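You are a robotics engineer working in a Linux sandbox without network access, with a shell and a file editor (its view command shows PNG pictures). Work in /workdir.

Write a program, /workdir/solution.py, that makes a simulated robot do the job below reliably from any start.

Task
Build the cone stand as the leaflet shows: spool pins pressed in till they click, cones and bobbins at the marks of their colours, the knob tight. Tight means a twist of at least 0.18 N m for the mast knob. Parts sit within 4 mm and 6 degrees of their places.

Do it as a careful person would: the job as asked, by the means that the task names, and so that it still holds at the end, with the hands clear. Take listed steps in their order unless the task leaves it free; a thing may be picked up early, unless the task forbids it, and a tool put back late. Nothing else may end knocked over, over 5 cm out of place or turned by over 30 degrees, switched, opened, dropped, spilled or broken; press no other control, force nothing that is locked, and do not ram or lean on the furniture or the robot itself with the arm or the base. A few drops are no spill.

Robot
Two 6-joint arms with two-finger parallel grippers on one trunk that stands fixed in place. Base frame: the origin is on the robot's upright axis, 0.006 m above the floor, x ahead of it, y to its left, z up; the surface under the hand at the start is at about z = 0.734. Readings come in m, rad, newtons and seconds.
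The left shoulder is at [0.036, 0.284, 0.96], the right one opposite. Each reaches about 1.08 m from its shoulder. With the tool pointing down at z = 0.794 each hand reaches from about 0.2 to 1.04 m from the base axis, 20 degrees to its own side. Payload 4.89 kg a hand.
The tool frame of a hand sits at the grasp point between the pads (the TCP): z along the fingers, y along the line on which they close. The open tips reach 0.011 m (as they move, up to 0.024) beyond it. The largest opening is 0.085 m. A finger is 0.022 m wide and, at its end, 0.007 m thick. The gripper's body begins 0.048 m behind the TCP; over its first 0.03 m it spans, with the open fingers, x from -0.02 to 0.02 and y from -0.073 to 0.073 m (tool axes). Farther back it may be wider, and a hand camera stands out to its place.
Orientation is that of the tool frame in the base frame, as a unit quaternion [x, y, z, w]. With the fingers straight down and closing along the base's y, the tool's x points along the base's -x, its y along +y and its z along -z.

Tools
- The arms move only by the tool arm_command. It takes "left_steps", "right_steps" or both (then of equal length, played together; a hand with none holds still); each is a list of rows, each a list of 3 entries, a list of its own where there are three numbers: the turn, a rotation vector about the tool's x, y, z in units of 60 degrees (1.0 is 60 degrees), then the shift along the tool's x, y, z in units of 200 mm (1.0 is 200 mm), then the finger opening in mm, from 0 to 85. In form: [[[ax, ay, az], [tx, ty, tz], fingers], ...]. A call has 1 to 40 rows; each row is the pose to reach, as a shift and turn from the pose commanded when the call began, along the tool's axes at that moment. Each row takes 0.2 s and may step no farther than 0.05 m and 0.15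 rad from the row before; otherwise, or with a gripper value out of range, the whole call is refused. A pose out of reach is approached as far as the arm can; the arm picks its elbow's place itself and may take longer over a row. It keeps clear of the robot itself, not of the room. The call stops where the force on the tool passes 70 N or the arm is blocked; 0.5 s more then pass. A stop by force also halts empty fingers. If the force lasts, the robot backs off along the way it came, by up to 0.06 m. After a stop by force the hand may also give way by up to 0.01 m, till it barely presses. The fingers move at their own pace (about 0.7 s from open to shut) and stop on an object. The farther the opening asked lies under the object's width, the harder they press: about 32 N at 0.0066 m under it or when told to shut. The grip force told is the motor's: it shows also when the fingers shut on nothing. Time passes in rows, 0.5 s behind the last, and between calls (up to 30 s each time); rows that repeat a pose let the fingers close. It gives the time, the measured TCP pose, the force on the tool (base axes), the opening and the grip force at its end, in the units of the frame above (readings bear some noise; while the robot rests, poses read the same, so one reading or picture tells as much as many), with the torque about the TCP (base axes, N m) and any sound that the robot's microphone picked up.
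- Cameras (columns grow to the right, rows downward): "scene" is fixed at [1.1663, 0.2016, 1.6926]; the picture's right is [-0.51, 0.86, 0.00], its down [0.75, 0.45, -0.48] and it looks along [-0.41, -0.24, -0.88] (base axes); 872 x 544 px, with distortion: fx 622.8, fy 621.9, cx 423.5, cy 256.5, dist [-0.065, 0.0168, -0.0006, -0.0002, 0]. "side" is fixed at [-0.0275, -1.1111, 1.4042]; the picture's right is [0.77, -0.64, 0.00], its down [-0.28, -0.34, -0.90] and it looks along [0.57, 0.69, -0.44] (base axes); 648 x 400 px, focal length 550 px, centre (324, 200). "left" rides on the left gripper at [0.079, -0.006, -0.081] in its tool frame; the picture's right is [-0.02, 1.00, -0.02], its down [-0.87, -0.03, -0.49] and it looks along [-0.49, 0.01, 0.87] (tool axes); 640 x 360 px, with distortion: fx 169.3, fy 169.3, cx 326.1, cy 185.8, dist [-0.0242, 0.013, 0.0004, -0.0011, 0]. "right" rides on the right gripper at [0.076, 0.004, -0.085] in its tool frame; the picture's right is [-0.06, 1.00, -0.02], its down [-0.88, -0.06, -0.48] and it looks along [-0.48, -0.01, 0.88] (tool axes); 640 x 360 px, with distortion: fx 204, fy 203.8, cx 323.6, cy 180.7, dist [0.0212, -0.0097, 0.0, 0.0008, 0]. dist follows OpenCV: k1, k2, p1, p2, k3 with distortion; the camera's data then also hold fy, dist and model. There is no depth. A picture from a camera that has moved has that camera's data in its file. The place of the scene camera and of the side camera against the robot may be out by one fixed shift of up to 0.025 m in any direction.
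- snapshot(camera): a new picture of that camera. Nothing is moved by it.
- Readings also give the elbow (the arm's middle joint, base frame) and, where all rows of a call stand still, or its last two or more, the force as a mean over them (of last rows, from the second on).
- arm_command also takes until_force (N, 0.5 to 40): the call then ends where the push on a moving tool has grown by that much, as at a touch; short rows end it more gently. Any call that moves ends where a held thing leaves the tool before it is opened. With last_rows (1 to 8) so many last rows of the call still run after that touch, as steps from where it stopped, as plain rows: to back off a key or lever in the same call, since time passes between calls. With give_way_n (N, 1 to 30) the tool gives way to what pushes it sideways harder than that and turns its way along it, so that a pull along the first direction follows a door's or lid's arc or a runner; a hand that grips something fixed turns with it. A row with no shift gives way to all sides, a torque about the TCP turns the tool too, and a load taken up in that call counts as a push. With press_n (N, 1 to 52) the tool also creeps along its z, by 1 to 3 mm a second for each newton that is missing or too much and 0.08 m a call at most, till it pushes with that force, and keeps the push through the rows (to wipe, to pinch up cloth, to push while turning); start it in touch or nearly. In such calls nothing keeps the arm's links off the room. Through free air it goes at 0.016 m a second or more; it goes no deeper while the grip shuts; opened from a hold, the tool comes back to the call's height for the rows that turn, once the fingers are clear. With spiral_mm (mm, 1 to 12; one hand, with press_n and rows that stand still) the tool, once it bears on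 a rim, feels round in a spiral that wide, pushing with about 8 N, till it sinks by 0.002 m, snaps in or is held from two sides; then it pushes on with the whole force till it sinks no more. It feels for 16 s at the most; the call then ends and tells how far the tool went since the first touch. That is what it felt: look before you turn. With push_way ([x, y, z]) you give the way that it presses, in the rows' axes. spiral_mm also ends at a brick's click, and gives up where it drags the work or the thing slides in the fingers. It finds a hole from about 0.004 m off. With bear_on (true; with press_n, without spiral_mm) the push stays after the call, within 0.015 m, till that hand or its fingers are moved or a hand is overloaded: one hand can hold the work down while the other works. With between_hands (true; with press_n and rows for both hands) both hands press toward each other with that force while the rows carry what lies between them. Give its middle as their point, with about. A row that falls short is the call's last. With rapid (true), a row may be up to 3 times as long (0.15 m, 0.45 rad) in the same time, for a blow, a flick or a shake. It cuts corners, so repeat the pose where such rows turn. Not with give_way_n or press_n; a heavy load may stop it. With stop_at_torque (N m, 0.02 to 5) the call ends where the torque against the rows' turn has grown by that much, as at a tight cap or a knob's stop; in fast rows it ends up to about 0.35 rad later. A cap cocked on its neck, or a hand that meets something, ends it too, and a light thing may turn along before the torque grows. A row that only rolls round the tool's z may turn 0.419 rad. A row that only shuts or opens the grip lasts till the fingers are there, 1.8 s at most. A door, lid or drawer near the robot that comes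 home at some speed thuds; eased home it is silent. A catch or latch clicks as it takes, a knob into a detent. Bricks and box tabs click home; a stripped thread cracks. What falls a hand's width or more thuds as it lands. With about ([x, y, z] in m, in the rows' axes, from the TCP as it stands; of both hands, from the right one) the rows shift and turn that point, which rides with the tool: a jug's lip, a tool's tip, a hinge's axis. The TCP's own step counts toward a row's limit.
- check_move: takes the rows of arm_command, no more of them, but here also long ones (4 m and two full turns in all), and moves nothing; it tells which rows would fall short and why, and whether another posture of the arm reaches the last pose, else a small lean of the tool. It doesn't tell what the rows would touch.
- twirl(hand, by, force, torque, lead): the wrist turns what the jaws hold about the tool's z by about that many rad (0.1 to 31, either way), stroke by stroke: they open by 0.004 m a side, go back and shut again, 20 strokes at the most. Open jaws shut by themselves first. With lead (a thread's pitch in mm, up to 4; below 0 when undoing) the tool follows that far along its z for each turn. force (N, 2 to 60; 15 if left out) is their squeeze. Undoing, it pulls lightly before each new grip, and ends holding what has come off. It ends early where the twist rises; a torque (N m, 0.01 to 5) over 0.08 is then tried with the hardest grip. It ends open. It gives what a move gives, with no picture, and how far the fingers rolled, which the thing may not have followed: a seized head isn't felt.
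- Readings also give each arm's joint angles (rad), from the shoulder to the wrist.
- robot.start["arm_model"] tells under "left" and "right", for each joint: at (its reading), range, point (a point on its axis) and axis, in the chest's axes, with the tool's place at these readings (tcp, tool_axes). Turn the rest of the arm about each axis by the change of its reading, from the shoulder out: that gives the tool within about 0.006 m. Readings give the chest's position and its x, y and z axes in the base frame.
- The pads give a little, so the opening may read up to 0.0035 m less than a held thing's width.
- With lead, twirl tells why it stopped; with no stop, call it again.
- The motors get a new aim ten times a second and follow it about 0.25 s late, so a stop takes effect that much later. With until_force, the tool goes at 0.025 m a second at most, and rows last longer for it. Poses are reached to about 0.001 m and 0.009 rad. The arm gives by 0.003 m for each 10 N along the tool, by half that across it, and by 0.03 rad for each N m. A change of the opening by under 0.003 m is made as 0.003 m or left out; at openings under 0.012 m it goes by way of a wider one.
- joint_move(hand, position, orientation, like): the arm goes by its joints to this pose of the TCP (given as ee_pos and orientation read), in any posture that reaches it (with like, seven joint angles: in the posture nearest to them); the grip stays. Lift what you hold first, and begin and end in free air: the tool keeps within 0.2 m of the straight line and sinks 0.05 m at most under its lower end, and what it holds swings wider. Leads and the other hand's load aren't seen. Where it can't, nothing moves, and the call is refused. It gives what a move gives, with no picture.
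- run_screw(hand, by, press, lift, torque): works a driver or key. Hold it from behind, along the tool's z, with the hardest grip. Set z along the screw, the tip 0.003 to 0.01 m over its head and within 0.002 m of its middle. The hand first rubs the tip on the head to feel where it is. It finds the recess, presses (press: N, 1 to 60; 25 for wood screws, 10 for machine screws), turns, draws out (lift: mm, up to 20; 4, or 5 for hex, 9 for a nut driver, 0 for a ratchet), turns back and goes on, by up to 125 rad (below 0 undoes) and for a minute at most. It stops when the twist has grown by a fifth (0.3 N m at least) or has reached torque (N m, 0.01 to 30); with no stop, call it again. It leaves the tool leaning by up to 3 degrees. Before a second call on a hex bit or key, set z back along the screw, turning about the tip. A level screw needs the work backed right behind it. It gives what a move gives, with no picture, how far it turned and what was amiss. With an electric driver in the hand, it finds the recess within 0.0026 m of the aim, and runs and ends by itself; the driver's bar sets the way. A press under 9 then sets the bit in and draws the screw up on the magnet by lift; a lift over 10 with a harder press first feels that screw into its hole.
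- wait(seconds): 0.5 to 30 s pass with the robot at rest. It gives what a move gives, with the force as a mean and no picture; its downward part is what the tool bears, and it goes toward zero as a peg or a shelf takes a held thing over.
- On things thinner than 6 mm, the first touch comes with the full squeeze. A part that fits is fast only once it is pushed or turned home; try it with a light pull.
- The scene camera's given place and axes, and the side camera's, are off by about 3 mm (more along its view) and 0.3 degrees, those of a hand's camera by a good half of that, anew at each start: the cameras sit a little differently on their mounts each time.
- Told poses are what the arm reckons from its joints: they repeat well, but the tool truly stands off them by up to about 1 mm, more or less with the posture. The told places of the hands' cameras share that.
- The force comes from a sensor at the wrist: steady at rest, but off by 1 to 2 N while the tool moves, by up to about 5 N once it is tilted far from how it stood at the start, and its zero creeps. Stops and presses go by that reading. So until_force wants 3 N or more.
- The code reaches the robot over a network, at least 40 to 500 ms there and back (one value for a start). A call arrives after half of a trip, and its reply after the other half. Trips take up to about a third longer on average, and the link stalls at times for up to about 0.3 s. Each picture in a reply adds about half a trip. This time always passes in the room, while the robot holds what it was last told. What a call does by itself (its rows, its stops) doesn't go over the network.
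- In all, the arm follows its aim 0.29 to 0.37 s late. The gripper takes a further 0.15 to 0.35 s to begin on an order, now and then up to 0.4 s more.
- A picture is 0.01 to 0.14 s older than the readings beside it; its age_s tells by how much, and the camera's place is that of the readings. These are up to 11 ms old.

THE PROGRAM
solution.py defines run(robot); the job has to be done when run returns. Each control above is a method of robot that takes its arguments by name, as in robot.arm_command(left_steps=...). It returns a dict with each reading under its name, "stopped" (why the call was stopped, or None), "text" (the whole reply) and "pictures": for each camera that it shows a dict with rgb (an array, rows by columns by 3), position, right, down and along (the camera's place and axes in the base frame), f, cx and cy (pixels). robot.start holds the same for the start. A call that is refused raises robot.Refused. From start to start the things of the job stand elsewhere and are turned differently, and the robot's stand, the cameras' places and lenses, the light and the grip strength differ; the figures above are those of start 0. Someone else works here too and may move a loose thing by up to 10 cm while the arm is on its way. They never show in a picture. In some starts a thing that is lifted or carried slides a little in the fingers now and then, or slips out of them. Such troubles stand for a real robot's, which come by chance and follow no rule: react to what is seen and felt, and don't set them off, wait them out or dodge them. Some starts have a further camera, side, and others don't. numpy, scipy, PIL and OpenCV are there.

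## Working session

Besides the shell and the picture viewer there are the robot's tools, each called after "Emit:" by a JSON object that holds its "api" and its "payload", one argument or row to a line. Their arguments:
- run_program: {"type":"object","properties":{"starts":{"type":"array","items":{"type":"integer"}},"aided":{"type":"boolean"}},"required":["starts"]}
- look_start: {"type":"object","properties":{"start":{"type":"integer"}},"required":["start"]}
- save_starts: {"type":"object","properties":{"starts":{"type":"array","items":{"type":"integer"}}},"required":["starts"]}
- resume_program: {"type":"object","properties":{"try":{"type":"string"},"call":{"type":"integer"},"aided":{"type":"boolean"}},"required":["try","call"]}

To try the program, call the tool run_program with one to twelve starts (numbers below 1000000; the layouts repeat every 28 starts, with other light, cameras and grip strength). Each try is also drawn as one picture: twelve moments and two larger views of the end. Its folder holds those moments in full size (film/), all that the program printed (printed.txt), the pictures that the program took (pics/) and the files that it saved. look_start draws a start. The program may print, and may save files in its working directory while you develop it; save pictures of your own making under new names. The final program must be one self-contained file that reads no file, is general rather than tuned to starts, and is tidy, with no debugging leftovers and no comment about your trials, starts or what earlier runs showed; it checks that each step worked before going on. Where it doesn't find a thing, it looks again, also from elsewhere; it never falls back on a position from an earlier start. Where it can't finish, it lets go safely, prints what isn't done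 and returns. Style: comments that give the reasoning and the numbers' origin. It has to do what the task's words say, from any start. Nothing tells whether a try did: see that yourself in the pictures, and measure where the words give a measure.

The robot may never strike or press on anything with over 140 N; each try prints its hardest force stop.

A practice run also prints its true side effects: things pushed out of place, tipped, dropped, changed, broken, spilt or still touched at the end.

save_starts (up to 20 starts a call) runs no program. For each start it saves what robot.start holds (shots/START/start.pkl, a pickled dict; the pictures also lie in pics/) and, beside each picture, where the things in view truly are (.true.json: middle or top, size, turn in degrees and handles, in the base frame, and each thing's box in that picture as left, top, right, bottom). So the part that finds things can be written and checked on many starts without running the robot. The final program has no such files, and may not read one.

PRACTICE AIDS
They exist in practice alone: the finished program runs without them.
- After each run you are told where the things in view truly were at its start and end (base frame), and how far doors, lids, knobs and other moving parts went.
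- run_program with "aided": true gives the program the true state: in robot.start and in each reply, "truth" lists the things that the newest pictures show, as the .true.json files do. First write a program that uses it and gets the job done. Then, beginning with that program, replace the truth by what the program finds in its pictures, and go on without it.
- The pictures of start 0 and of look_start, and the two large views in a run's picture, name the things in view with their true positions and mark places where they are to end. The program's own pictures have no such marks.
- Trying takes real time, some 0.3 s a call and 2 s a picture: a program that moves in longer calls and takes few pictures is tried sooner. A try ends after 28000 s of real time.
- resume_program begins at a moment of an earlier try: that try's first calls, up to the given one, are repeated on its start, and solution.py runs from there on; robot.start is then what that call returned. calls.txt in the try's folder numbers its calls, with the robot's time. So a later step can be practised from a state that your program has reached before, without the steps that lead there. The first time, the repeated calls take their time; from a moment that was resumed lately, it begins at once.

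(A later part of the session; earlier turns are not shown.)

```bash
cd /workdir && cat dev/wrap.py dev/lib.py dev/ed.py dev/build.sh dev/sm dev/lg dev/x_knob.py dev/knob.py; ls runs 2>/dev/null || ls
```

```text
# ======== development wrapper (not part of the final program)
import pickle, time, os, traceback, resource
np.set_printoptions(precision=2, suppress=True, linewidth=200)
_LOG = None; _N = [0]; _REC = []; _T = [0.0]; _TRUTH = [[]]
def _log(*a):
    if _LOG: print('[%d %.0fs]' % (_N[0], _T[0]), *a, file=_LOG, flush=True)
class _Robot:
    def __init__(s, r): s.r = r; s.start = r.start; s.Refused = r.Refused
    def __getattr__(s, name):
        def call(**kw):
            _N[0] += 1; o = getattr(s.r, name)(**kw); _T[0] = o.get('time_s', _T[0]); _TRUTH[0] = o.get('truth') or _TRUTH[0]
            _REC.append((_N[0], name, kw, {**o, 'pictures': {c: {k: v for k, v in p.items() if k != 'rgb'} for c, p in o['pictures'].items()}}))
            opt = {k: v for k, v in kw.items() if 'steps' not in k}
            if name != 'snapshot' and (opt or o['stopped'] or o.get('heard')):
                sd = 'left' if 'left_steps' in kw else 'right'
                _log('  cmd', opt, (o['stopped'] or '-')[-110:][:45], o.get('heard') or '', 'z', o[sd + '_ee_pos'][2], 'F', o[sd + '_force'], 'Tz', o[sd + '_torque'][2], 'w', o[sd + '_gripper_width'])
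            return o
        return call
_NAMES = dict(foot='foot', bar='bar', pin='pin', holder='holder', cone='thread cone', mast='mast', bobbin='bobbin', knob='knob')
def _terr(t, pose=None):
    m = apply(t.frame if pose is None else pose, t.shape.height / 2 * UP)
    d = [(m - 1e3 * np.array(u['centre']), u['tilt']) for u in _TRUTH[0] if _NAMES.get(t.kind, '?') in u['name']]
    if not d: return ''
    e, tl = min(d, key=lambda e: norm(e[0])); return 'ERR %s tilt %s' % (e.round(1), tl)
def _hook(cls, name, after=None, before=None):
    f = getattr(cls, name)
    def g(*a, **k):
        c = before(*a, **k) if before else None
        r = f(*a, **k)
        if after: after(r, c, *a, **k)
        return r
    setattr(cls, name, g)
_fit = fit; _FITS = []
def fit(*a, **k):
    m = _fit(*a, **k); _FITS.append(m); del _FITS[:-6]; return m
_SEEN = []
def _ms(m): return '%s s%.2f sh%.2f' % (m.values, m.score, m.share)
_hook(Scene, 'sight', lambda r, c, s, t, *a, **k: _SEEN.append((t, r, None if t.local is None else r.frame[:3, 3] - t.frame[:3, 3])))
def _clear(*a, **k): _SEEN.clear()
_hook(Scene, 'refresh', lambda r, c, s, v: _log('  refresh', *['%s %d/%d/%.1f' % (t.kind[:3], 100 * x.merit, 100 * x.share, norm(d)) for t, x, d in _SEEN if x.share > .2], 'foot', _terr(s.foot), *['MISSED %s' % t for t in s.things if t.lost and t.local is not None]), _clear)
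def _all(r, c, s, *a, **k): _log('things', *['%s %s;' % (t, 'LOST' if t.lost else _terr(t)[4:] or t.frame[:3, 3].round()) for t in s.things if c is None or t in c], 'cpu %.0f' % time.process_time())
_hook(Scene, 'find_lost', _all, lambda s, *a, **k: [t for t in s.things if t.lost])
def _cal(r, c, s, arms, v):
    _log('CAL table %.1f scale %.4f' % (s.table, s.scale), *[(a.camera_error[:3, 3], 1e3 * Rotation.from_matrix(a.camera_error[:3, :3]).as_rotvec(), a.pad_error[:3, 3]) for a in arms]); _all(r, None, s)
_hook(Scene, 'calibrate', _cal)
def _state(b):
    T = b.scene.things; ix = lambda t: T.index(t) if t in T else None
    return dict(scene={k: v for k, v in vars(b.scene).items() if k not in ('things', 'foot', 'seats', 'first_views')},
        b={k: v for k, v in vars(b).items() if k not in ('arms', 'scene', 'planner', 'move')}, ground=b.planner.ground,
        things=[{**vars(t), 'parent': ix(t.parent), 'shape': shapes_of(t.kind, b.scene.scale).index(t.shape)} for t in T],
        seats=[{**vars(s), 'base': ix(s.base), 'part': ix(s.part)} for s in b.scene.seats],
        arms=[dict(pad_error=a.pad_error, camera_error=a.camera_error, opening=a.opening, reading={**a.reading, 'pictures': {}}) for a in b.arms])
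def _restore(b, d):
    vars(b.scene).update(d['scene']); vars(b).update(d['b']); T = b.scene.things = [Thing.__new__(Thing) for _ in d['things']]; b.scene.foot = T[0]; g = lambda i: None if i is None else T[i]
    for t, e in zip(T, d['things']): vars(t).update({'alarms': 0, 'airborne': False, **e}, parent=g(e['parent']), shape=shapes_of(e['kind'], b.scene.scale)[e['shape']])
    b.scene.seats = [Seat.__new__(Seat) for _ in d['seats']]
    for s, e in zip(b.scene.seats, d['seats']): vars(s).update(e, base=g(e['base']), part=g(e['part']))
    for a, e in zip(b.arms, d['arms']): vars(a).update(e)
    b.planner = Planner.__new__(Planner); vars(b.planner).update(scene=b.scene, arms=b.arms, ground=d.get('ground'))
_STATES = {}
_B = [None]
_hook(Builder, '__init__', lambda r, c, b, *a: _B.__setitem__(0, b))
def _keep(*a, **k):
    if not any(arm.held for arm in _B[0].arms): _STATES[_N[0]] = copy.deepcopy(_state(_B[0]))
def _mv(m, *a):
    if m: _log('MOVE %s %s cost %.1f yaw %.0f lean %.0f grip %s -> %s %s cpu %.0f' % (m.arm.side, m.part, m.cost, m.pose[3] / DEG, m.pose[4] / DEG, m.grip.frame[:3, 3].round(), m.seat.base, m.seat.frame()[:3, 3].round(), time.process_time()))
_hook(Planner, 'choose', _mv, _keep)
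_hook(Planner, 'foot_move', _mv, _keep)
_hook(Builder, 'tighten', lambda r, *a: _log('TIGHT', r), _keep)
_hook(Builder, 'pick', lambda r, c, b, m: _log('  picked w %.1f of %.1f merit %.2f' % (m.arm.width, m.grip.width, _SEEN[-1][1].merit), _terr(m.part, _SEEN[-1][1].frame)))
_hook(Builder, 'check_grip', lambda r, c, b, a, v: _log('  grip', *map(_ms, _FITS[-2:]), _terr(a.held)))
_hook(Builder, 'thread_in', lambda r, c, b, a, s, aim: _log('  THREAD %s calls %d gap %.1f' % (s.kind, _N[0] - c, a.pose[2] - aim(0)[2])), lambda *a: _N[0])
_hook(Builder, 'confirm', lambda r, c, b, s, p, v: _log('  confirm', p, *['m%.2f sh%.2f %s t%.1f' % (x.merit, x.share, d, tilt(x.frame) / DEG) for t, x, d in _SEEN], _terr(p)), _clear)
_init = Setback.__init__
Setback.__init__ = lambda s, *a: (_init(s, *a), _log('SETBACK', *a))[0]
_run = run
def run(robot):
    global _LOG
    _LOG = open('log.txt', 'w'); t0 = time.time(); _log(os.getcwd(), os.cpu_count(), os.path.exists('/workdir/dev'))
    try: _run(_Robot(robot))
    except Exception: print(traceback.format_exc()[-900:]); _log(traceback.format_exc())
    finally:
        _log('END cpu %.0f real %.0f rss %d' % (time.process_time(), time.time() - t0, resource.getrusage(0).ru_maxrss / 1e3))
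        pickle.dump(dict(start=robot.start, rec=_REC, states=_STATES), open('rec.pkl', 'wb'))
import sys,glob,pickle,time
sys.path.insert(0,'/workdir/dev')
for _f in sorted(glob.glob('/workdir/dev/src/*.py')): exec(compile(open(_f).read(),_f,'exec'))
from mont import mont
np.set_printoptions(precision=2,suppress=True,linewidth=170)
def rawview(p,side=None):
    C=np.eye(4);C[:3,:3]=Rotation.from_matrix(np.array([p['right'],p['down'],p['along']]).T).as_matrix();C[:3,3]=np.array(p['position'])*1e3
    return View(p,C,side)
def overlay(v,items,size=None,gamma=.7,pad=12,blockers=()):
    U=[Trace(sh,lambda x,vv:T,np.zeros(1),v,blockers).pixels for sh,T in items]
    im=(255*(v.rgb[:,:,::-1]/255)**gamma).astype(np.uint8);A=np.vstack(U) if U else np.zeros((0,2))
    if size and len(A): lo=A.min(0)-pad;hi=A.max(0)+pad;k=min(np.array(size)/(hi-lo));lo=(lo+hi)/2-np.array(size)/2/k
    else: lo=np.zeros(2);k=size[0]/v.size[0] if size else 1;size=size or tuple(v.size)
    im=cv2.warpAffine(im,np.array([[k,0,-k*lo[0]],[0,k,-k*lo[1]]]),tuple(int(a) for a in size),flags=cv2.INTER_CUBIC)
    for u in (A-lo)*k:
        x,y=int(round(u[0])),int(round(u[1]))
        if k>1.5: cv2.circle(im,(x,y),1,(0,255,255),-1)
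        elif 0<=x<size[0] and 0<=y<size[1]: im[y,x]=(0,0,255)
    return im
def old(s,tags=('survey',)):
    P=pickle.load(open(f'/workdir/runs/006_start{s}/pics.pkl','rb'));V=[];T=[]
    for tag,cam,p,o,tr in P:
        if tag in tags and cam!='scene':
            V.append(View(p,told_camera(p),cam,[x.moved(told_tool(o,cam)) for x in finger_solids(o[cam+'_gripper_width']*1e3)]))
        if tag=='survey':
            for t in tr:
                if not any(u['name']==t['name'] and norm(np.array(u['centre'])-t['centre'])<.003 for u in T): T.append(t)
    return V,T
NAMES=dict(foot='foot',bar='bar',pin='pin',holder='holder',cone='thread cone',mast='mast',bobbin='bobbin')
def terr(t,T):
    d=[norm(t.middle[:2]-1e3*np.array(u['centre'][:2])) for u in T if NAMES.get(t.kind,'?') in u['name']]
    return min(d) if d else -1
def report(S,V,T):
    out=[]
    for t in S.things:
        if t.lost: out.append(f'{t}:LOST');continue
        b=S.blockers(t);sc=fit(t.shape,lambda x,v:nudged(t.frame,x),(.01,.01),V,b,0).score if len(t.shape.lines) else 0
        out.append('%s %d/%d:%.0f'%(t.kind[:3],sc*100,100*likeness(t.shape,t.frame,t.colour,V,b),terr(t,T)))
    return ' '.join(out).replace('/100','').replace(':-1','')
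import os,re
class Done(BaseException): pass
class Replay:
    """Plays back a recorded try."""
    class Refused(Exception): pass
    def __init__(s,d):
        s.d=d=glob.glob(f'/workdir/runs/{d}')[0];R=pickle.load(open(d+'/rec.pkl','rb'));s.start=R['start'];s.rec=R['rec'];s.states=R['states'];s.i=0
        files=[f for f in sorted(glob.glob(d+'/pics/*.png'),key=lambda f:int(os.path.basename(f).split('_')[0])) if not os.path.basename(f).startswith('000')]
        s.files=dict(zip([r[0] for r in s.rec if r[1]=='snapshot'],files))
    def reply(s,i):
        n,name,kw,o=s.rec[i]
        if name=='snapshot':
            o={**o,'pictures':{c:{**p,'rgb':cv2.imread(s.files[n])[:,:,::-1].copy()} for c,p in o['pictures'].items()}}
        return o
    def __getattr__(s,name):
        def call(**kw):
            if s.i>=len(s.rec): raise Done()
            if name=='snapshot':
                while s.i<len(s.rec) and s.rec[s.i][1]!=name: s.i+=1
                if s.i>=len(s.rec): raise Done()
            elif s.rec[s.i][1]=='snapshot':
                j=s.i
                while s.rec[j][1]=='snapshot': j-=1
                return s.reply(j)
            s.i+=1;return s.reply(s.i-1)
        return call
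_w=open('/workdir/dev/wrap.py').read();exec(_w[_w.index('def _state'):_w.index('_STATES = {}')])
def state_at(r,n,after=False):
    """Builder restored from the state saved just before (or after) call n."""
    ks=sorted(r.states);k=min([k for k in ks if k>=n] or ks[-1:]) if after else max([k for k in ks if k<=n] or ks[:1])
    B=Builder(r);_restore(B,copy.deepcopy(r.states[k]));return B
def view_at(r,B,n):
    i=[x[0] for x in r.rec].index(n);side=r.rec[i][2]['camera'];arm=[a for a in B.arms if a.side==side][0]
    arm.reading=[x[3] for x in r.rec[:i] if x[1]!='snapshot'][-1];r.i=i;return arm.look()
def grid(ims,c,out='/workdir/v/m.png'):
    ims=list(ims)
    while len(ims)%c: ims.append(0*ims[0])
    cv2.imwrite(out,np.vstack([np.hstack(ims[i:i+c]) for i in range(0,len(ims),c)]))
def first_truth(r,upto=30):
    T=[]
    for n,name,kw,o in r.rec[:upto]:
        for t in o.get('truth') or []:
            if not any(u['name']==t['name'] and norm(np.array(u['centre'])-t['centre'])<.003 for u in T): T.append(t)
    return T
def sub(p,a,b):
    p='/workdir/dev/'+p;s=open(p).read();assert s.count(a)==1,(p,a,s.count(a));open(p,'w').write(s.replace(a,b))
def between(p,a,b,new):
    p='/workdir/dev/'+p;s=open(p).read();i=s.index(a);j=s.index(b,i) if b else len(s);open(p,'w').write(s[:i]+new+s[j:])
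A,B,C,D,E,F,G=['src/'+n+'.py' for n in 'a_head b_shapes c_vision d_body e_scene f_plan g_job'.split()]
#!/bin/bash
# build.sh [final | extra files...]
cd /workdir
if [ "$1" = final ]; then cat dev/src/*.py > solution.py; else cat dev/src/*.py dev/wrap.py "$@" > solution.py; fi
python -c "import solution" && wc -l solution.py
#!/bin/bash
# sm RUNNO -> summary of each try of a run
for d in /workdir/runs/$1_*; do b=$(basename $d); echo "== $b"; /workdir/dev/lg $b | grep -e SETBACK -e Traceback -e Error -e END -e TIGHT -e thud -e crack -e 'THREAD.*calls [3-9]' -e 'THREAD.*calls [0-9][0-9]' -e '-> None' | cut -c1-150; done
#!/bin/bash
# lg run  -> compact log
cat /workdir/runs/$1/log.txt | sed "s/ as at a touch//; s/until_force/uf/; s/stop_at_torque/sat/; s/l changed by as much as was asked; the comman/TOUCH/"

def _build(self):
    self.keep_at(self.survey, 3)
    self.keep_at(self.draw_foot_near, 3)
    for kind in ('mast', 'bar', 'knob'):
        seats = self.seats_for(kind)
        self.scene.seats += seats
        self.keep_at(self.advance, 6)
    self.keep_at(lambda: self.advance() and self.tighten(), 2)
Builder.build = _build
def _nip(self, arm, stroke):
    _log('NIP yaw %.3f T %s F %s' % (arm.pose[3], arm.torque, arm.reading[arm.side + '_force']))
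    n = 0
    for _ in range(40):
        yaw = arm.pose[3] - 0.04
        if yaw < stroke[-1, 3]:
            return False
        arm.move([np.array([np.interp(-yaw, -stroke[:, 3], column) for column in stroke.T])] * 2, stop_at_torque=2)
        _log('NIP yaw %.3f T %s F %s' % (arm.pose[3], arm.torque, arm.reading[arm.side + '_force']))
        n += abs(arm.torque[2]) > 0.25
        if n > 14: return True
    return False
Builder.nip_up = _nip
_ks = knob_stroke
def knob_stroke(*a):
    r = _ks(*a); _log('STROKE', r[0].side, r[2][0], r[2][-1]); return r
import sys,glob,pickle,numpy as np
for d in sorted(glob.glob('/workdir/runs/'+sys.argv[1])):
    R=pickle.load(open(d+'/rec.pkl','rb'))['rec'];out=[];idle=[]
    for i,(n,name,kw,o) in enumerate(R):
        if 'stop_at_torque' in kw:
            sd='left' if 'left_steps' in kw else 'right';g=o[sd+'_grasp_force']
            if kw['stop_at_torque']<.5:
                idle.append(R[i-2][3][sd+'_torque'][2]);out.append('|%s(%.2f)'%(o['stopped'].split()[3],np.mean(idle[-4:])) if o['stopped'] else '.')
            else: out.append(' %d'%round(100*(o[sd+'_torque'][2]-np.mean(idle[-4:]))))
    if out: print(d[-9:],'grip',g,''.join(out)[:int(sys.argv[2]) if len(sys.argv)>2 else 600])
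003_start0
004_start16
005_start0
006_start33
006_start39
006_start46
006_start52
006_start53
006_start54
007_start28
007_start33
007_start39
008_start28
008_start33
009_start1001
009_start20002
009_start300003
009_start4004
009_start55555
009_start666
009_start7007
009_start88
010_start31
010_start47
010_start52
010_start56
011_start57
011_start58
011_start59
011_start60
011_start61
011_start62
011_start63
011_start64
```

```bash
cd /workdir; python dev/knob.py '011_*' 700; python dev/knob.py '010_*' 500
```

```text
1_start57 grip 41.9 ....|17(-0.05) 19 23|3(-0.06) 4 9 6 10 8 7 13 9 7 11 7 11 14 9 8 14 11 14 14 10 11 15 16 18 13 17 19 18 14 16 21 20 20 18 17 19 20 19 20 21 19 21 21 19 18 17 16 22....|17(-0.05)...|17(-0.05)|5(-0.06) 16 16 29 30
1_start59 grip 25.7 ..|4(0.16) 8 11 12 11 12 13 9 8 14 14 14 15 14 14 14 14 11 13 13 13 5 6 7 5 6 8 6 7 4 4 2 2 0 1 0 -3 -1 -2|3(0.15) 3 7 9 11 12 9 10 13 8 14 12 11 11 13 12 15 13 13 15 14 8 12 11 14 12 10 8 9 8 8 8 6 6 7 4 1 2 -3 -1 1 1 -7 -5 -8|6(0.15) 14 12 15 13 12 12 12 11 11 15 14 13 12 11 14 10 7 8 12 7 10 9 7 2 8 3 3 4 3 0 -1 -2 -7 -4.|9(0.17) 11 12 11 13 13 12 10 10 7 10 9 7 8 5 5 4 8 0 0 -1 -4 -2 -1 -2 -5 -4|4(0.19) 1 11 6 10 10 16 26 32|6(0.17) 11 13 11 17 10 10 13 15 14 12 11 14 12 12 14 11 11 13 10 10 7 7 6 5 5 3 2 2 1 -2 -3 -1 -3 -5|3(0.17) 4 8 6 11 10 10 16 13 12 13 14 26 36|9(0.16) 12 10 14 12 13 14 11 12 10 14 16 12 10 8 8 6 10 10 11 9 5 4 4 2 2 1 1 0.|3(0.17) -2 1 5 11 6 7 7 11 12 7 12 12 16 
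1_start60 grip 30.7 ................|16(0.04) 1 24 30 31
1_start62 grip 39.0 ...................|9(0.06) -1 10 29 32
1_start63 grip 23.4 ................|6(-0.01) 2 14 18 24 26 30 30
1_start64 grip 35.3 ............|19(-0.04) 5|8(-0.04) 2 11 22 24 28 32 34
0_start31 grip 24.2 ......................|12(-0.07) 14 28 18 22 22 16 32 30 34|2(-0.07) 0 17 26 23 21 21 16 11 19 14 2 1 5 3 31 35 44 46 55 44 30 37 38 35 37 34 33 30 26 23 8 9 11 32 51 46 47 45
0_start47 grip 28.1 ...................|4(-0.01) 13 9 23 25 29 25 23 19 16 16 9 12 21 29 35 38 41 41 47 51 47 39 35 35 31 31 28
0_start52 grip 23.0 ...................|10(-0.03) 0 1 26 22 27 25 23 22 19 15 16 12 4 5 23 31 34 32 35 37 36 29 16 22|2(-0.03) 1 -1 20 19 17 6 9 8 3 11 29 37 37 34 31 26 24 25 19 18 14 11 7 6 1 3 19 31 33 31 29 27 23 22 20 16 9 10 9 9|2(-0.03) -2 6 29 24 20 20 15 12 11 8 6 13 24 36 39 36 31 30 29 22 16 19 14 13 11 7 6 2 16 29 37 34 28 21 16 20 18 11 15 10|2(-0.04) 1 8 22 22 21 19 7 11 8 -1 6 0 0 17 28 32 31 20 23 16 20 18 12 12 8 9 0 3 -3 5 24 34 36 34 29 24 22 23 17 18|3(-0.04) 2 14 34 29 31 29 22 21 13 16 12 8 8 
0_start56 grip 26.8 ...............|18(-0.01) 1 18 22 24 25 28 29 33 37 40 41 35 35 30 29 25 22 22 18 15 13 11 6 0 11 24 32 39 39 35 32
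```

```bash
cd /workdir && cat dev/calls.py; dev/lg 011_start57 | grep -n -e 'MOVE.*knob' -e TIGHT -e 'confirm knob' | head; python dev/calls.py 011_start57 262 300 | cut -c1-190
```

```text
# calls.py RUN first last
exec(open('/workdir/dev/lib.py').read())
r=Replay(sys.argv[1]);prev=r.start
def step(row): return frame(200*np.array(row[1]),np.array(row[0])*60*DEG)
for n,name,kw,o in r.rec:
    if name=='snapshot': continue
    if int(sys.argv[2])<=n<=int(sys.argv[3]):
        sd='left' if 'left_steps' in kw else 'right';p=tool_pose(told_tool(o,sd));want=tool_pose(told_tool(prev,sd)@step(kw[sd+'_steps'][-1]))
        print(n,len(kw[sd+'_steps']),*[v for k,v in kw.items() if 'steps' not in k],'%.1fs'%(o['time_s']-prev['time_s']),p,'off',(p-want)[:3].round(1),'F',o[sd+'_force'],'w',o[sd+'_gripper_width'],(o['stopped'] or '')[:20],o.get('heard') or '')
    prev=o
170:[252 633s] MOVE right knob cost 0.9 yaw -0 lean -18 grip [ 4.  0. 28.] -> mast [916. -51. 920.] cpu 99
179:[267 668s]   confirm knob m0.93 sh1.00 [ 0.42  0.03 -0.06] t0.0 
252:[390 948s]   confirm knob m0.77 sh1.00 [-0.07 -0.03  0.64] t0.1 
253:[390 948s] TIGHT True
262 6 2.0s [911.4  -53.   984.4   -2.53  -0.31] off [-0.7  0.2 -0.4] F [-1.6, -1.8, -0.9] w 0.0269  
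264 26 5 4.9s [912.9  -53.9  953.6   -2.53  -0.31] off [ 0.8 -0.7 15.3] F [-1.4, -1.4, 1.5] w 0.0269 stopped in row 17 (r 
265 2 1.6s [912.9  -53.9  953.5   -2.53  -0.31] off [ 0.   0.  -0.1] F [-1.4, -1.2, 0.4] w 0.0395  
266 3 1.4s [912.8  -54.1  990.9   -2.53  -0.31] off [-0.1 -0.2  0.4] F [-0.8, -1.4, -0.6] w 0.0395  
268 22 5.8s [911.1  -52.8  994.1   -0.07   0.32] off [-0.   0.4 -0.5] F [-2.1, -1.0, -1.0] w 0.0395  
269 4 1.6s [911.2  -53.   995.3    0.3    0.42] off [0.4 0.  0.7] F [-2.0, -1.4, -0.7] w 0.0395  
270 8 7 3.0s [911.   -52.8  950.     0.3    0.42] off [ 0.2  0.2 -0.6] F [-1.5, -1.7, -0.2] w 0.0395  
271 10 2.8s [914.9  -56.5  950.8    1.4    0.42] off [-0.6  0.1  0.1] F [-1.2, -2.1, 0.3] w 0.0395  
272 2 1.6s [914.9  -56.5  950.9    1.4    0.42] off [0.  0.  0.1] F [-1.0, -1.9, 0.9] w 0.0269  
273 17 0.12 5.1s [911.7  -47.8  950.5   -0.68   0.42] off [ 0.3 -0.1  0. ] F [-2.0, -1.0, -1.2] w 0.0269  
274 2 1.6s [911.6  -47.8  950.5   -0.68   0.42] off [-0.1  0.   0. ] F [-2.1, -1.2, -1.3] w 0.0403  
275 18 4.4s [915.3  -56.7  950.9    1.4    0.42] off [-0.2 -0.1  0.2] F [-0.9, -1.9, 0.0] w 0.0403  
276 2 1.8s [915.2  -56.7  950.8    1.4    0.42] off [-0.1  0.  -0.1] F [-1.1, -1.9, 0.1] w 0.0255  
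277 17 0.12 5.8s [911.8  -47.8  950.3   -0.68   0.42] off [ 0.4 -0.1 -0.2] F [-2.6, -0.9, -1.3] w 0.0255  
278 2 1.6s [911.7  -47.8  950.3   -0.68   0.42] off [-0.1  0.   0. ] F [-2.5, -0.9, -1.4] w 0.0395  
279 19 4.6s [915.3  -56.1  950.7    1.4    0.42] off [-0.2  0.5 -0. ] F [-1.1, -2.4, 1.3] w 0.0395  
280 2 1.8s [915.3  -56.1  950.5    1.4    0.42] off [ 0.   0.  -0.2] F [-0.7, -2.4, 1.1] w 0.0269  
281 17 0.12 4.2s [912.   -48.4  950.2   -0.68   0.42] off [ 0.6 -0.7 -0.3] F [-1.8, -0.5, -0.9] w 0.0269  
282 2 1.7s [912.   -48.2  951.1   -0.69   0.42] off [0.  0.2 0.9] F [-2.1, -0.4, -1.2] w 0.0409  
283 19 4.6s [915.   -56.7  950.3    1.4    0.42] off [-0.5 -0.1 -0.4] F [-0.7, -2.2, 0.2] w 0.0409  
284 2 1.8s [915.   -56.7  950.3    1.4    0.42] off [0. 0. 0.] F [-1.0, -2.1, 1.1] w 0.0269  
285 17 0.12 5.0s [911.8  -48.   950.    -0.67   0.42] off [ 0.4 -0.3 -0.5] F [-1.8, -0.7, -1.5] w 0.0269  
286 2 1.6s [911.8  -48.   950.    -0.68   0.42] off [0. 0. 0.] F [-2.2, -0.8, -1.2] w 0.0409  
287 18 4.4s [914.7  -56.5  950.8    1.4    0.42] off [-0.8  0.1  0.1] F [-0.8, -2.1, 0.6] w 0.0409  
288 2 1.8s [914.9  -56.2  951.3    1.4    0.42] off [0.2 0.3 0.5] F [0.3, -1.8, 0.1] w 0.0259  
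289 17 0.12 4.4s [911.3  -48.   951.2   -0.6    0.42] off [-0.1 -0.3  0.7] F [-1.8, -0.5, 0.7] w 0.0259 stopped in row 17 (r 
290 2 1 1.2s [911.4  -48.2  951.2   -0.63   0.42] off [ 0.1 -0.3  0.7] F [-1.5, -1.0, 2.3] w 0.0259  
291 2 1 1.2s [911.6  -48.1  951.2   -0.68   0.42] off [ 0.2 -0.3  0.7] F [-1.0, -2.0, 2.9] w 0.0259  
292 2 2.2s [911.5  -48.   951.2   -0.68   0.42] off [-0.1  0.1  0. ] F [-2.4, -1.1, -1.1] w 0.0399  
293 18 4.5s [915.2  -56.1  948.9    1.4    0.42] off [-0.3  0.5 -1.8] F [-1.3, -2.0, 0.3] w 0.0399  
294 2 1.8s [915.2  -56.2  948.9    1.39   0.42] off [ 0.  -0.1  0. ] F [-1.3, -1.8, 0.4] w 0.0262  
295 17 0.12 1.2s [915.1  -56.4  949.     1.27   0.42] off [ 3.7 -8.7 -1.5] F [-0.3, -2.6, -0.2] w 0.0262 stopped in row 3 (ri 
296 2 1 1.2s [914.3  -56.   950.5    1.25   0.42] off [-0.3  0.4 -0.2] F [-1.2, -1.6, -0.3] w 0.0262  
297 2 1 1.2s [913.8  -56.8  950.2    1.19   0.42] off [-0.6 -0.4 -0.5] F [-1.8, -0.9, -1.3] w 0.0262  
298 2 1 1.2s [914.6  -56.1  951.     1.16   0.42] off [0.4 0.2 0.3] F [-2.8, -1.5, -1.9] w 0.0262  
299 2 1 1.2s [913.5  -56.3  950.8    1.11   0.42] off [-0.5 -0.1  0.1] F [-2.7, -2.2, 0.2] w 0.0262  
300 2 1 1.2s [914.3  -56.2  950.6    1.07   0.42] off [ 0.5 -0.1 -0.1] F [-3.0, -1.0, -2.0] w 0.0262  
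```

```bash
cd /workdir && python dev/calls.py 011_start57 336 392 | cut -c1-150; python - <<'E'
import pickle
R=pickle.load(open('/workdir/runs/011_start57/rec.pkl','rb'))['rec']
for n,name,kw,o in R:
    if n in (293,375,376,377,379,380,381): print(n,o['text'][:420].replace('\n',' | '),'\n')
E
```

```text
336 2 1 1.2s [910.4  -49.2  949.4   -0.37   0.42] off [-0.2  0.1 -1.1] F [-1.7, 0.0, -2.7] w 0.0262  
337 2 1 1.2s [911.   -49.1  951.    -0.4    0.42] off [0.3 0.  0.5] F [-1.7, 0.1, -2.7] w 0.0262  
338 2 1 1.3s [910.8  -48.9  951.    -0.45   0.41] off [0.  0.  0.5] F [-1.2, -0.2, -1.4] w 0.0262  
339 2 1 1.2s [910.8  -48.6  949.3   -0.49   0.42] off [-0.1  0.1 -1.2] F [-2.2, -0.2, -2.1] w 0.0262  
340 2 1 1.2s [910.9  -48.4  951.5   -0.53   0.42] off [-0.1  0.1  1. ] F [-2.1, -0.1, -1.6] w 0.0262  
341 2 1 1.2s [911.   -48.4  949.8   -0.56   0.42] off [-0.1 -0.1 -0.7] F [-1.8, -0.8, -2.5] w 0.0259  
342 2 1 1.2s [911.6  -48.   950.7   -0.61   0.42] off [0.4 0.1 0.2] F [-0.9, -0.6, -2.1] w 0.0259  
343 2 1 1.2s [911.8  -48.1  950.6   -0.64   0.42] off [ 0.5 -0.2  0.1] F [-1.4, 0.7, -2.1] w 0.0259  
344 2 1.6s [910.6  -48.5  950.6   -0.65   0.42] off [-1.2 -0.4  0. ] F [-1.8, -0.4, -1.1] w 0.0399  
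345 18 4.4s [915.7  -57.3  950.9    1.4    0.42] off [ 0.2 -0.7  0.2] F [-1.0, -1.7, 0.6] w 0.0399  
346 2 1.8s [916.1  -56.4  951.     1.4    0.42] off [0.4 0.9 0.1] F [-0.4, -2.0, 1.1] w 0.0269  
347 17 0.12 5.2s [911.3  -48.   950.7   -0.68   0.42] off [-0.1 -0.3  0.2] F [-2.1, -1.1, -0.7] w 0.0269  
348 2 1.6s [911.3  -48.1  950.7   -0.68   0.42] off [ 0.  -0.1  0. ] F [-2.1, -0.8, -0.8] w 0.0403  
349 18 4.5s [915.2  -55.9  950.4    1.4    0.42] off [-0.3  0.7 -0.3] F [-0.6, -1.9, 0.7] w 0.0403  
350 2 1.8s [915.2  -55.9  950.4    1.4    0.42] off [0. 0. 0.] F [-0.4, -1.8, 0.4] w 0.0269  
351 17 0.12 4.2s [911.8  -48.6  950.1   -0.67   0.42] off [ 0.4 -0.9 -0.4] F [-1.8, -1.1, -1.2] w 0.0269  
352 2 1.6s [911.7  -48.6  950.1   -0.67   0.42] off [-0.1  0.   0. ] F [-2.1, -1.1, -1.5] w 0.0395  
353 18 4.4s [915.3  -56.4  950.9    1.39   0.41] off [-0.2  0.2  0.2] F [-0.4, -1.8, 0.2] w 0.0395  
354 2 1.8s [915.3  -56.3  950.9    1.39   0.42] off [0.  0.1 0. ] F [-0.3, -1.9, 0.5] w 0.0262  
355 17 0.12 4.2s [911.2  -47.9  950.8   -0.68   0.41] off [-0.2 -0.2  0.3] F [-2.2, -0.8, -0.8] w 0.0262  
356 2 1.6s [911.2  -47.9  950.8   -0.68   0.42] off [0. 0. 0.] F [-2.0, -0.6, -0.7] w 0.0399  
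357 18 4.4s [915.8  -56.1  951.2    1.4    0.42] off [0.3 0.5 0.5] F [-1.2, -1.3, 0.4] w 0.0399  
358 2 1.7s [915.8  -56.2  951.     1.4    0.42] off [ 0.  -0.1 -0.2] F [-1.2, -1.6, 0.7] w 0.0262  
359 17 0.12 6.6s [911.5  -48.3  950.7   -0.68   0.42] off [ 0.1 -0.6  0.2] F [-1.8, -0.5, -1.1] w 0.0262  
360 2 1.6s [911.7  -48.   950.4   -0.68   0.42] off [ 0.2  0.3 -0.3] F [-2.6, -0.3, -1.3] w 0.0403  
361 19 4.6s [914.3  -56.7  950.8    1.4    0.41] off [-1.2 -0.1  0.1] F [-0.5, -1.7, -0.3] w 0.0403  
362 2 1.8s [914.3  -56.7  950.8    1.4    0.41] off [0. 0. 0.] F [-0.6, -1.6, 0.0] w 0.0269  
363 17 0.12 6.2s [911.8  -47.7  950.4   -0.64   0.42] off [ 0.4  0.  -0.1] F [-2.2, -1.1, -0.9] w 0.0269 stopped in row 17 (r 
364 2 1.6s [911.7  -47.7  950.4   -0.64   0.42] off [-0.1  0.   0. ] F [-2.3, -1.1, -1.6] w 0.0395  
365 18 4.4s [915.6  -56.6  950.8    1.4    0.42] off [ 0.1 -0.   0.1] F [-0.3, -1.7, 0.4] w 0.0395  
366 2 1.8s [915.6  -56.6  950.7    1.4    0.42] off [ 0.   0.  -0.1] F [-0.6, -1.8, 0.4] w 0.0269  
367 17 0.12 5.4s [911.2  -48.   950.6   -0.68   0.42] off [-0.2 -0.3  0.1] F [-2.1, -1.5, -1.3] w 0.0269  
368 2 1.7s [911.2  -48.   950.6   -0.68   0.42] off [0. 0. 0.] F [-2.4, -1.6, -1.5] w 0.0403  
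369 18 4.4s [915.4  -56.4  950.5    1.4    0.42] off [-0.1  0.2 -0.2] F [-0.6, -2.4, 0.5] w 0.0403  
370 2 1.8s [915.3  -56.5  950.6    1.4    0.42] off [-0.1 -0.1  0.1] F [-0.5, -2.5, 0.7] w 0.0255  
371 17 0.12 4.6s [911.8  -47.8  950.3   -0.68   0.42] off [ 0.4 -0.1 -0.2] F [-1.8, -0.5, -0.6] w 0.0255  
372 2 1.6s [911.8  -47.9  950.3   -0.68   0.42] off [ 0.  -0.1  0. ] F [-1.5, -1.0, -0.6] w 0.0395  
373 19 4.6s [915.6  -56.5  950.9    1.39   0.42] off [0.1 0.1 0.2] F [-1.1, -1.7, 0.7] w 0.0395  
374 2 1.8s [915.6  -56.5  950.8    1.4    0.42] off [ 0.   0.  -0.1] F [-0.9, -2.1, 0.9] w 0.0269  
375 17 0.12 6.2s [911.9  -47.5  950.9   -0.67   0.42] off [0.5 0.2 0.4] F [-1.4, 0.0, -1.2] w 0.0269  
376 2 1.6s [911.   -48.   950.8   -0.67   0.42] off [-0.9 -0.5 -0.1] F [-1.9, -1.1, -0.8] w 0.0403  
377 18 4.5s [915.2  -56.7  950.4    1.39   0.42] off [-0.3 -0.1 -0.3] F [-0.4, -1.8, -0.1] w 0.0403  
378 2 1.8s [915.5  -56.3  950.     1.39   0.42] off [ 0.3  0.4 -0.4] F [-0.5, -1.9, 0.1] w 0.0269  
379 17 0.12 5.4s [911.4  -48.   949.9   -0.65   0.42] off [ 0.  -0.3 -0.6] F [-2.3, -0.7, -1.0] w 0.0269 stopped in row 17 (r 
380 2 1.8s [911.7  -48.1  950.8   -0.64   0.42] off [ 0.3 -0.1  0.9] F [-1.9, -0.6, -1.2] w 0.0395  
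381 18 4.4s [914.8  -56.7  949.7    1.4    0.42] off [-0.7 -0.1 -1. ] F [-1.0, -2.3, -0.1] w 0.0395  
382 2 1.9s [914.8  -56.8  949.7    1.4    0.42] off [ 0.  -0.1  0. ] F [-1.1, -2.3, 0.3] w 0.0262  
383 17 0.12 2.3s [913.9  -55.9  950.4    0.96   0.42] off [ 2.5 -8.2 -0.1] F [-0.6, -2.2, 0.5] w 0.0262 stopped in row 5 (ri 
384 2 1 1.2s [912.5  -55.8  950.2    0.93   0.43] off [-0.5 -0.1 -0.5] F [-1.1, -2.2, 0.3] w 0.0262  
385 2 1 2.2s [912.5  -55.3  950.4    0.88   0.41] off [-0.3  0.3 -0.3] F [-1.3, -1.5, -0.1] w 0.0262  
386 2 1 1.2s [912.8  -55.9  950.6    0.84   0.41] off [ 0.2 -0.4 -0.1] F [-1.2, -1.9, -2.4] w 0.0262  
387 2 1 1.2s [912.4  -55.4  950.8    0.8    0.42] off [-0.  -0.1  0.1] F [-1.9, -2.4, -3.1] w 0.0262  
388 2 2.6s [912.5  -55.2  951.3    0.79   0.42] off [0.1 0.2 0.5] F [-1.3, -1.5, 0.1] w 0.0399  
389 3 1.4s [912.5  -55.1  995.     0.79   0.42] off [-0.   0.1 -0.3] F [-1.5, -2.1, -0.8] w 0.0399  
391 22 5.6s [ 421.2  -421.9  1041.      0.      0.01] off [ 0.9 -1.3 -0. ] F [0.0, -0.7, 0.0] w 0.0399  
392 1 1.0s [ 420.4 -421.6 1040.9    0.    -0. ] off [ 0.1 -1.  -0.1] F [-1.0, -1.0, -0.9] w 0.0399  
293 time_s: 748.4 | left_ee_pos: [0.4205, 0.4193, 1.0412] | left_orientation: [-0.002, 1.0, 0.001, -0.002] | left_force: [-0.2, 1.1, -0.4] | left_torque: [-0.16, -0.03, -0.02] | left_gripper_width: 0.0325 | left_grasp_force: 0.1 | left_joint angles: [-0.377, -0.36, 0.0, 2.121, 1.759, 1.574, -0.374] | left_elbow: [-0.076, 0.3589, 1.358] | right_ee_pos: [0.9152, -0.0561, 0.9489] | right_orientation: [-0.628, 0.75, 0.135, 0.157] | right_force: [ 

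375 time_s: 915.0 | left_ee_pos: [0.4205, 0.4194, 1.0412] | left_orientation: [-0.002, 1.0, 0.001, -0.002] | left_force: [0.2, 0.3, -0.5] | left_torque: [-0.05, 0.04, -0.03] | left_gripper_width: 0.0325 | left_grasp_force: 0.1 | left_joint angles: [-0.377, -0.36, 0.0, 2.121, 1.759, 1.574, -0.374] | left_elbow: [-0.076, 0.3589, 1.358] | right_ee_pos: [0.9119, -0.0475, 0.9509] | right_orientation: [0.324, 0.923, -0.068, 0.197] | right_force: [- 

376 time_s: 916.6 | left_ee_pos: [0.4205, 0.4193, 1.0412] | left_orientation: [-0.002, 1.0, 0.001, -0.002] | left_force: [0.1, 0.3, -0.3] | left_mean force: [0.14, 0.41, -0.28] | left_torque: [-0.06, 0.02, -0.03] | left_gripper_width: 0.0325 | left_grasp_force: 0.1 | left_joint angles: [-0.377, -0.36, 0.0, 2.121, 1.759, 1.574, -0.374] | left_elbow: [-0.076, 0.3589, 1.358] | right_ee_pos: [0.911, -0.048, 0.9508] | right_orientation: [0.324, 0. 

377 time_s: 921.1 | left_ee_pos: [0.4205, 0.4194, 1.0412] | left_orientation: [-0.002, 1.0, 0.001, -0.002] | left_force: [0.2, 0.4, -0.2] | left_torque: [-0.07, 0.04, -0.03] | left_gripper_width: 0.0325 | left_grasp_force: 0.0 | left_joint angles: [-0.377, -0.36, 0.0, 2.121, 1.759, 1.574, -0.374] | left_elbow: [-0.076, 0.3589, 1.358] | right_ee_pos: [0.9152, -0.0567, 0.9504] | right_orientation: [-0.627, 0.751, 0.131, 0.159] | right_force: [- 

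379 time_s: 928.3 | left_ee_pos: [0.4205, 0.4193, 1.0412] | left_orientation: [-0.002, 1.0, 0.001, -0.002] | left_force: [0.3, 0.3, -0.1] | left_torque: [-0.06, 0.05, -0.03] | left_gripper_width: 0.0325 | left_grasp_force: 0.0 | left_joint angles: [-0.377, -0.36, 0.0, 2.121, 1.759, 1.574, -0.374] | left_elbow: [-0.076, 0.3589, 1.358] | right_ee_pos: [0.9114, -0.048, 0.9499] | right_orientation: [0.31, 0.928, -0.066, 0.196] | right_force: [-2. 

380 time_s: 930.1 | left_ee_pos: [0.4205, 0.4193, 1.0412] | left_orientation: [-0.002, 1.0, 0.001, -0.002] | left_force: [0.0, 0.4, -0.1] | left_mean force: [0.27, 0.41, -0.18] | left_torque: [-0.06, 0.0, -0.03] | left_gripper_width: 0.0325 | left_grasp_force: 0.1 | left_joint angles: [-0.377, -0.36, 0.0, 2.121, 1.759, 1.574, -0.374] | left_elbow: [-0.076, 0.3589, 1.358] | right_ee_pos: [0.9117, -0.0481, 0.9508] | right_orientation: [0.309, 0 

381 time_s: 934.5 | left_ee_pos: [0.4205, 0.4193, 1.0412] | left_orientation: [-0.002, 1.0, 0.001, -0.002] | left_force: [0.1, 0.4, -0.3] | left_torque: [-0.07, 0.02, -0.03] | left_gripper_width: 0.0325 | left_grasp_force: 0.0 | left_joint angles: [-0.377, -0.36, 0.0, 2.121, 1.759, 1.574, -0.374] | left_elbow: [-0.076, 0.3589, 1.358] | right_ee_pos: [0.9148, -0.0567, 0.9497] | right_orientation: [-0.628, 0.75, 0.135, 0.158] | right_force: [-1 
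```

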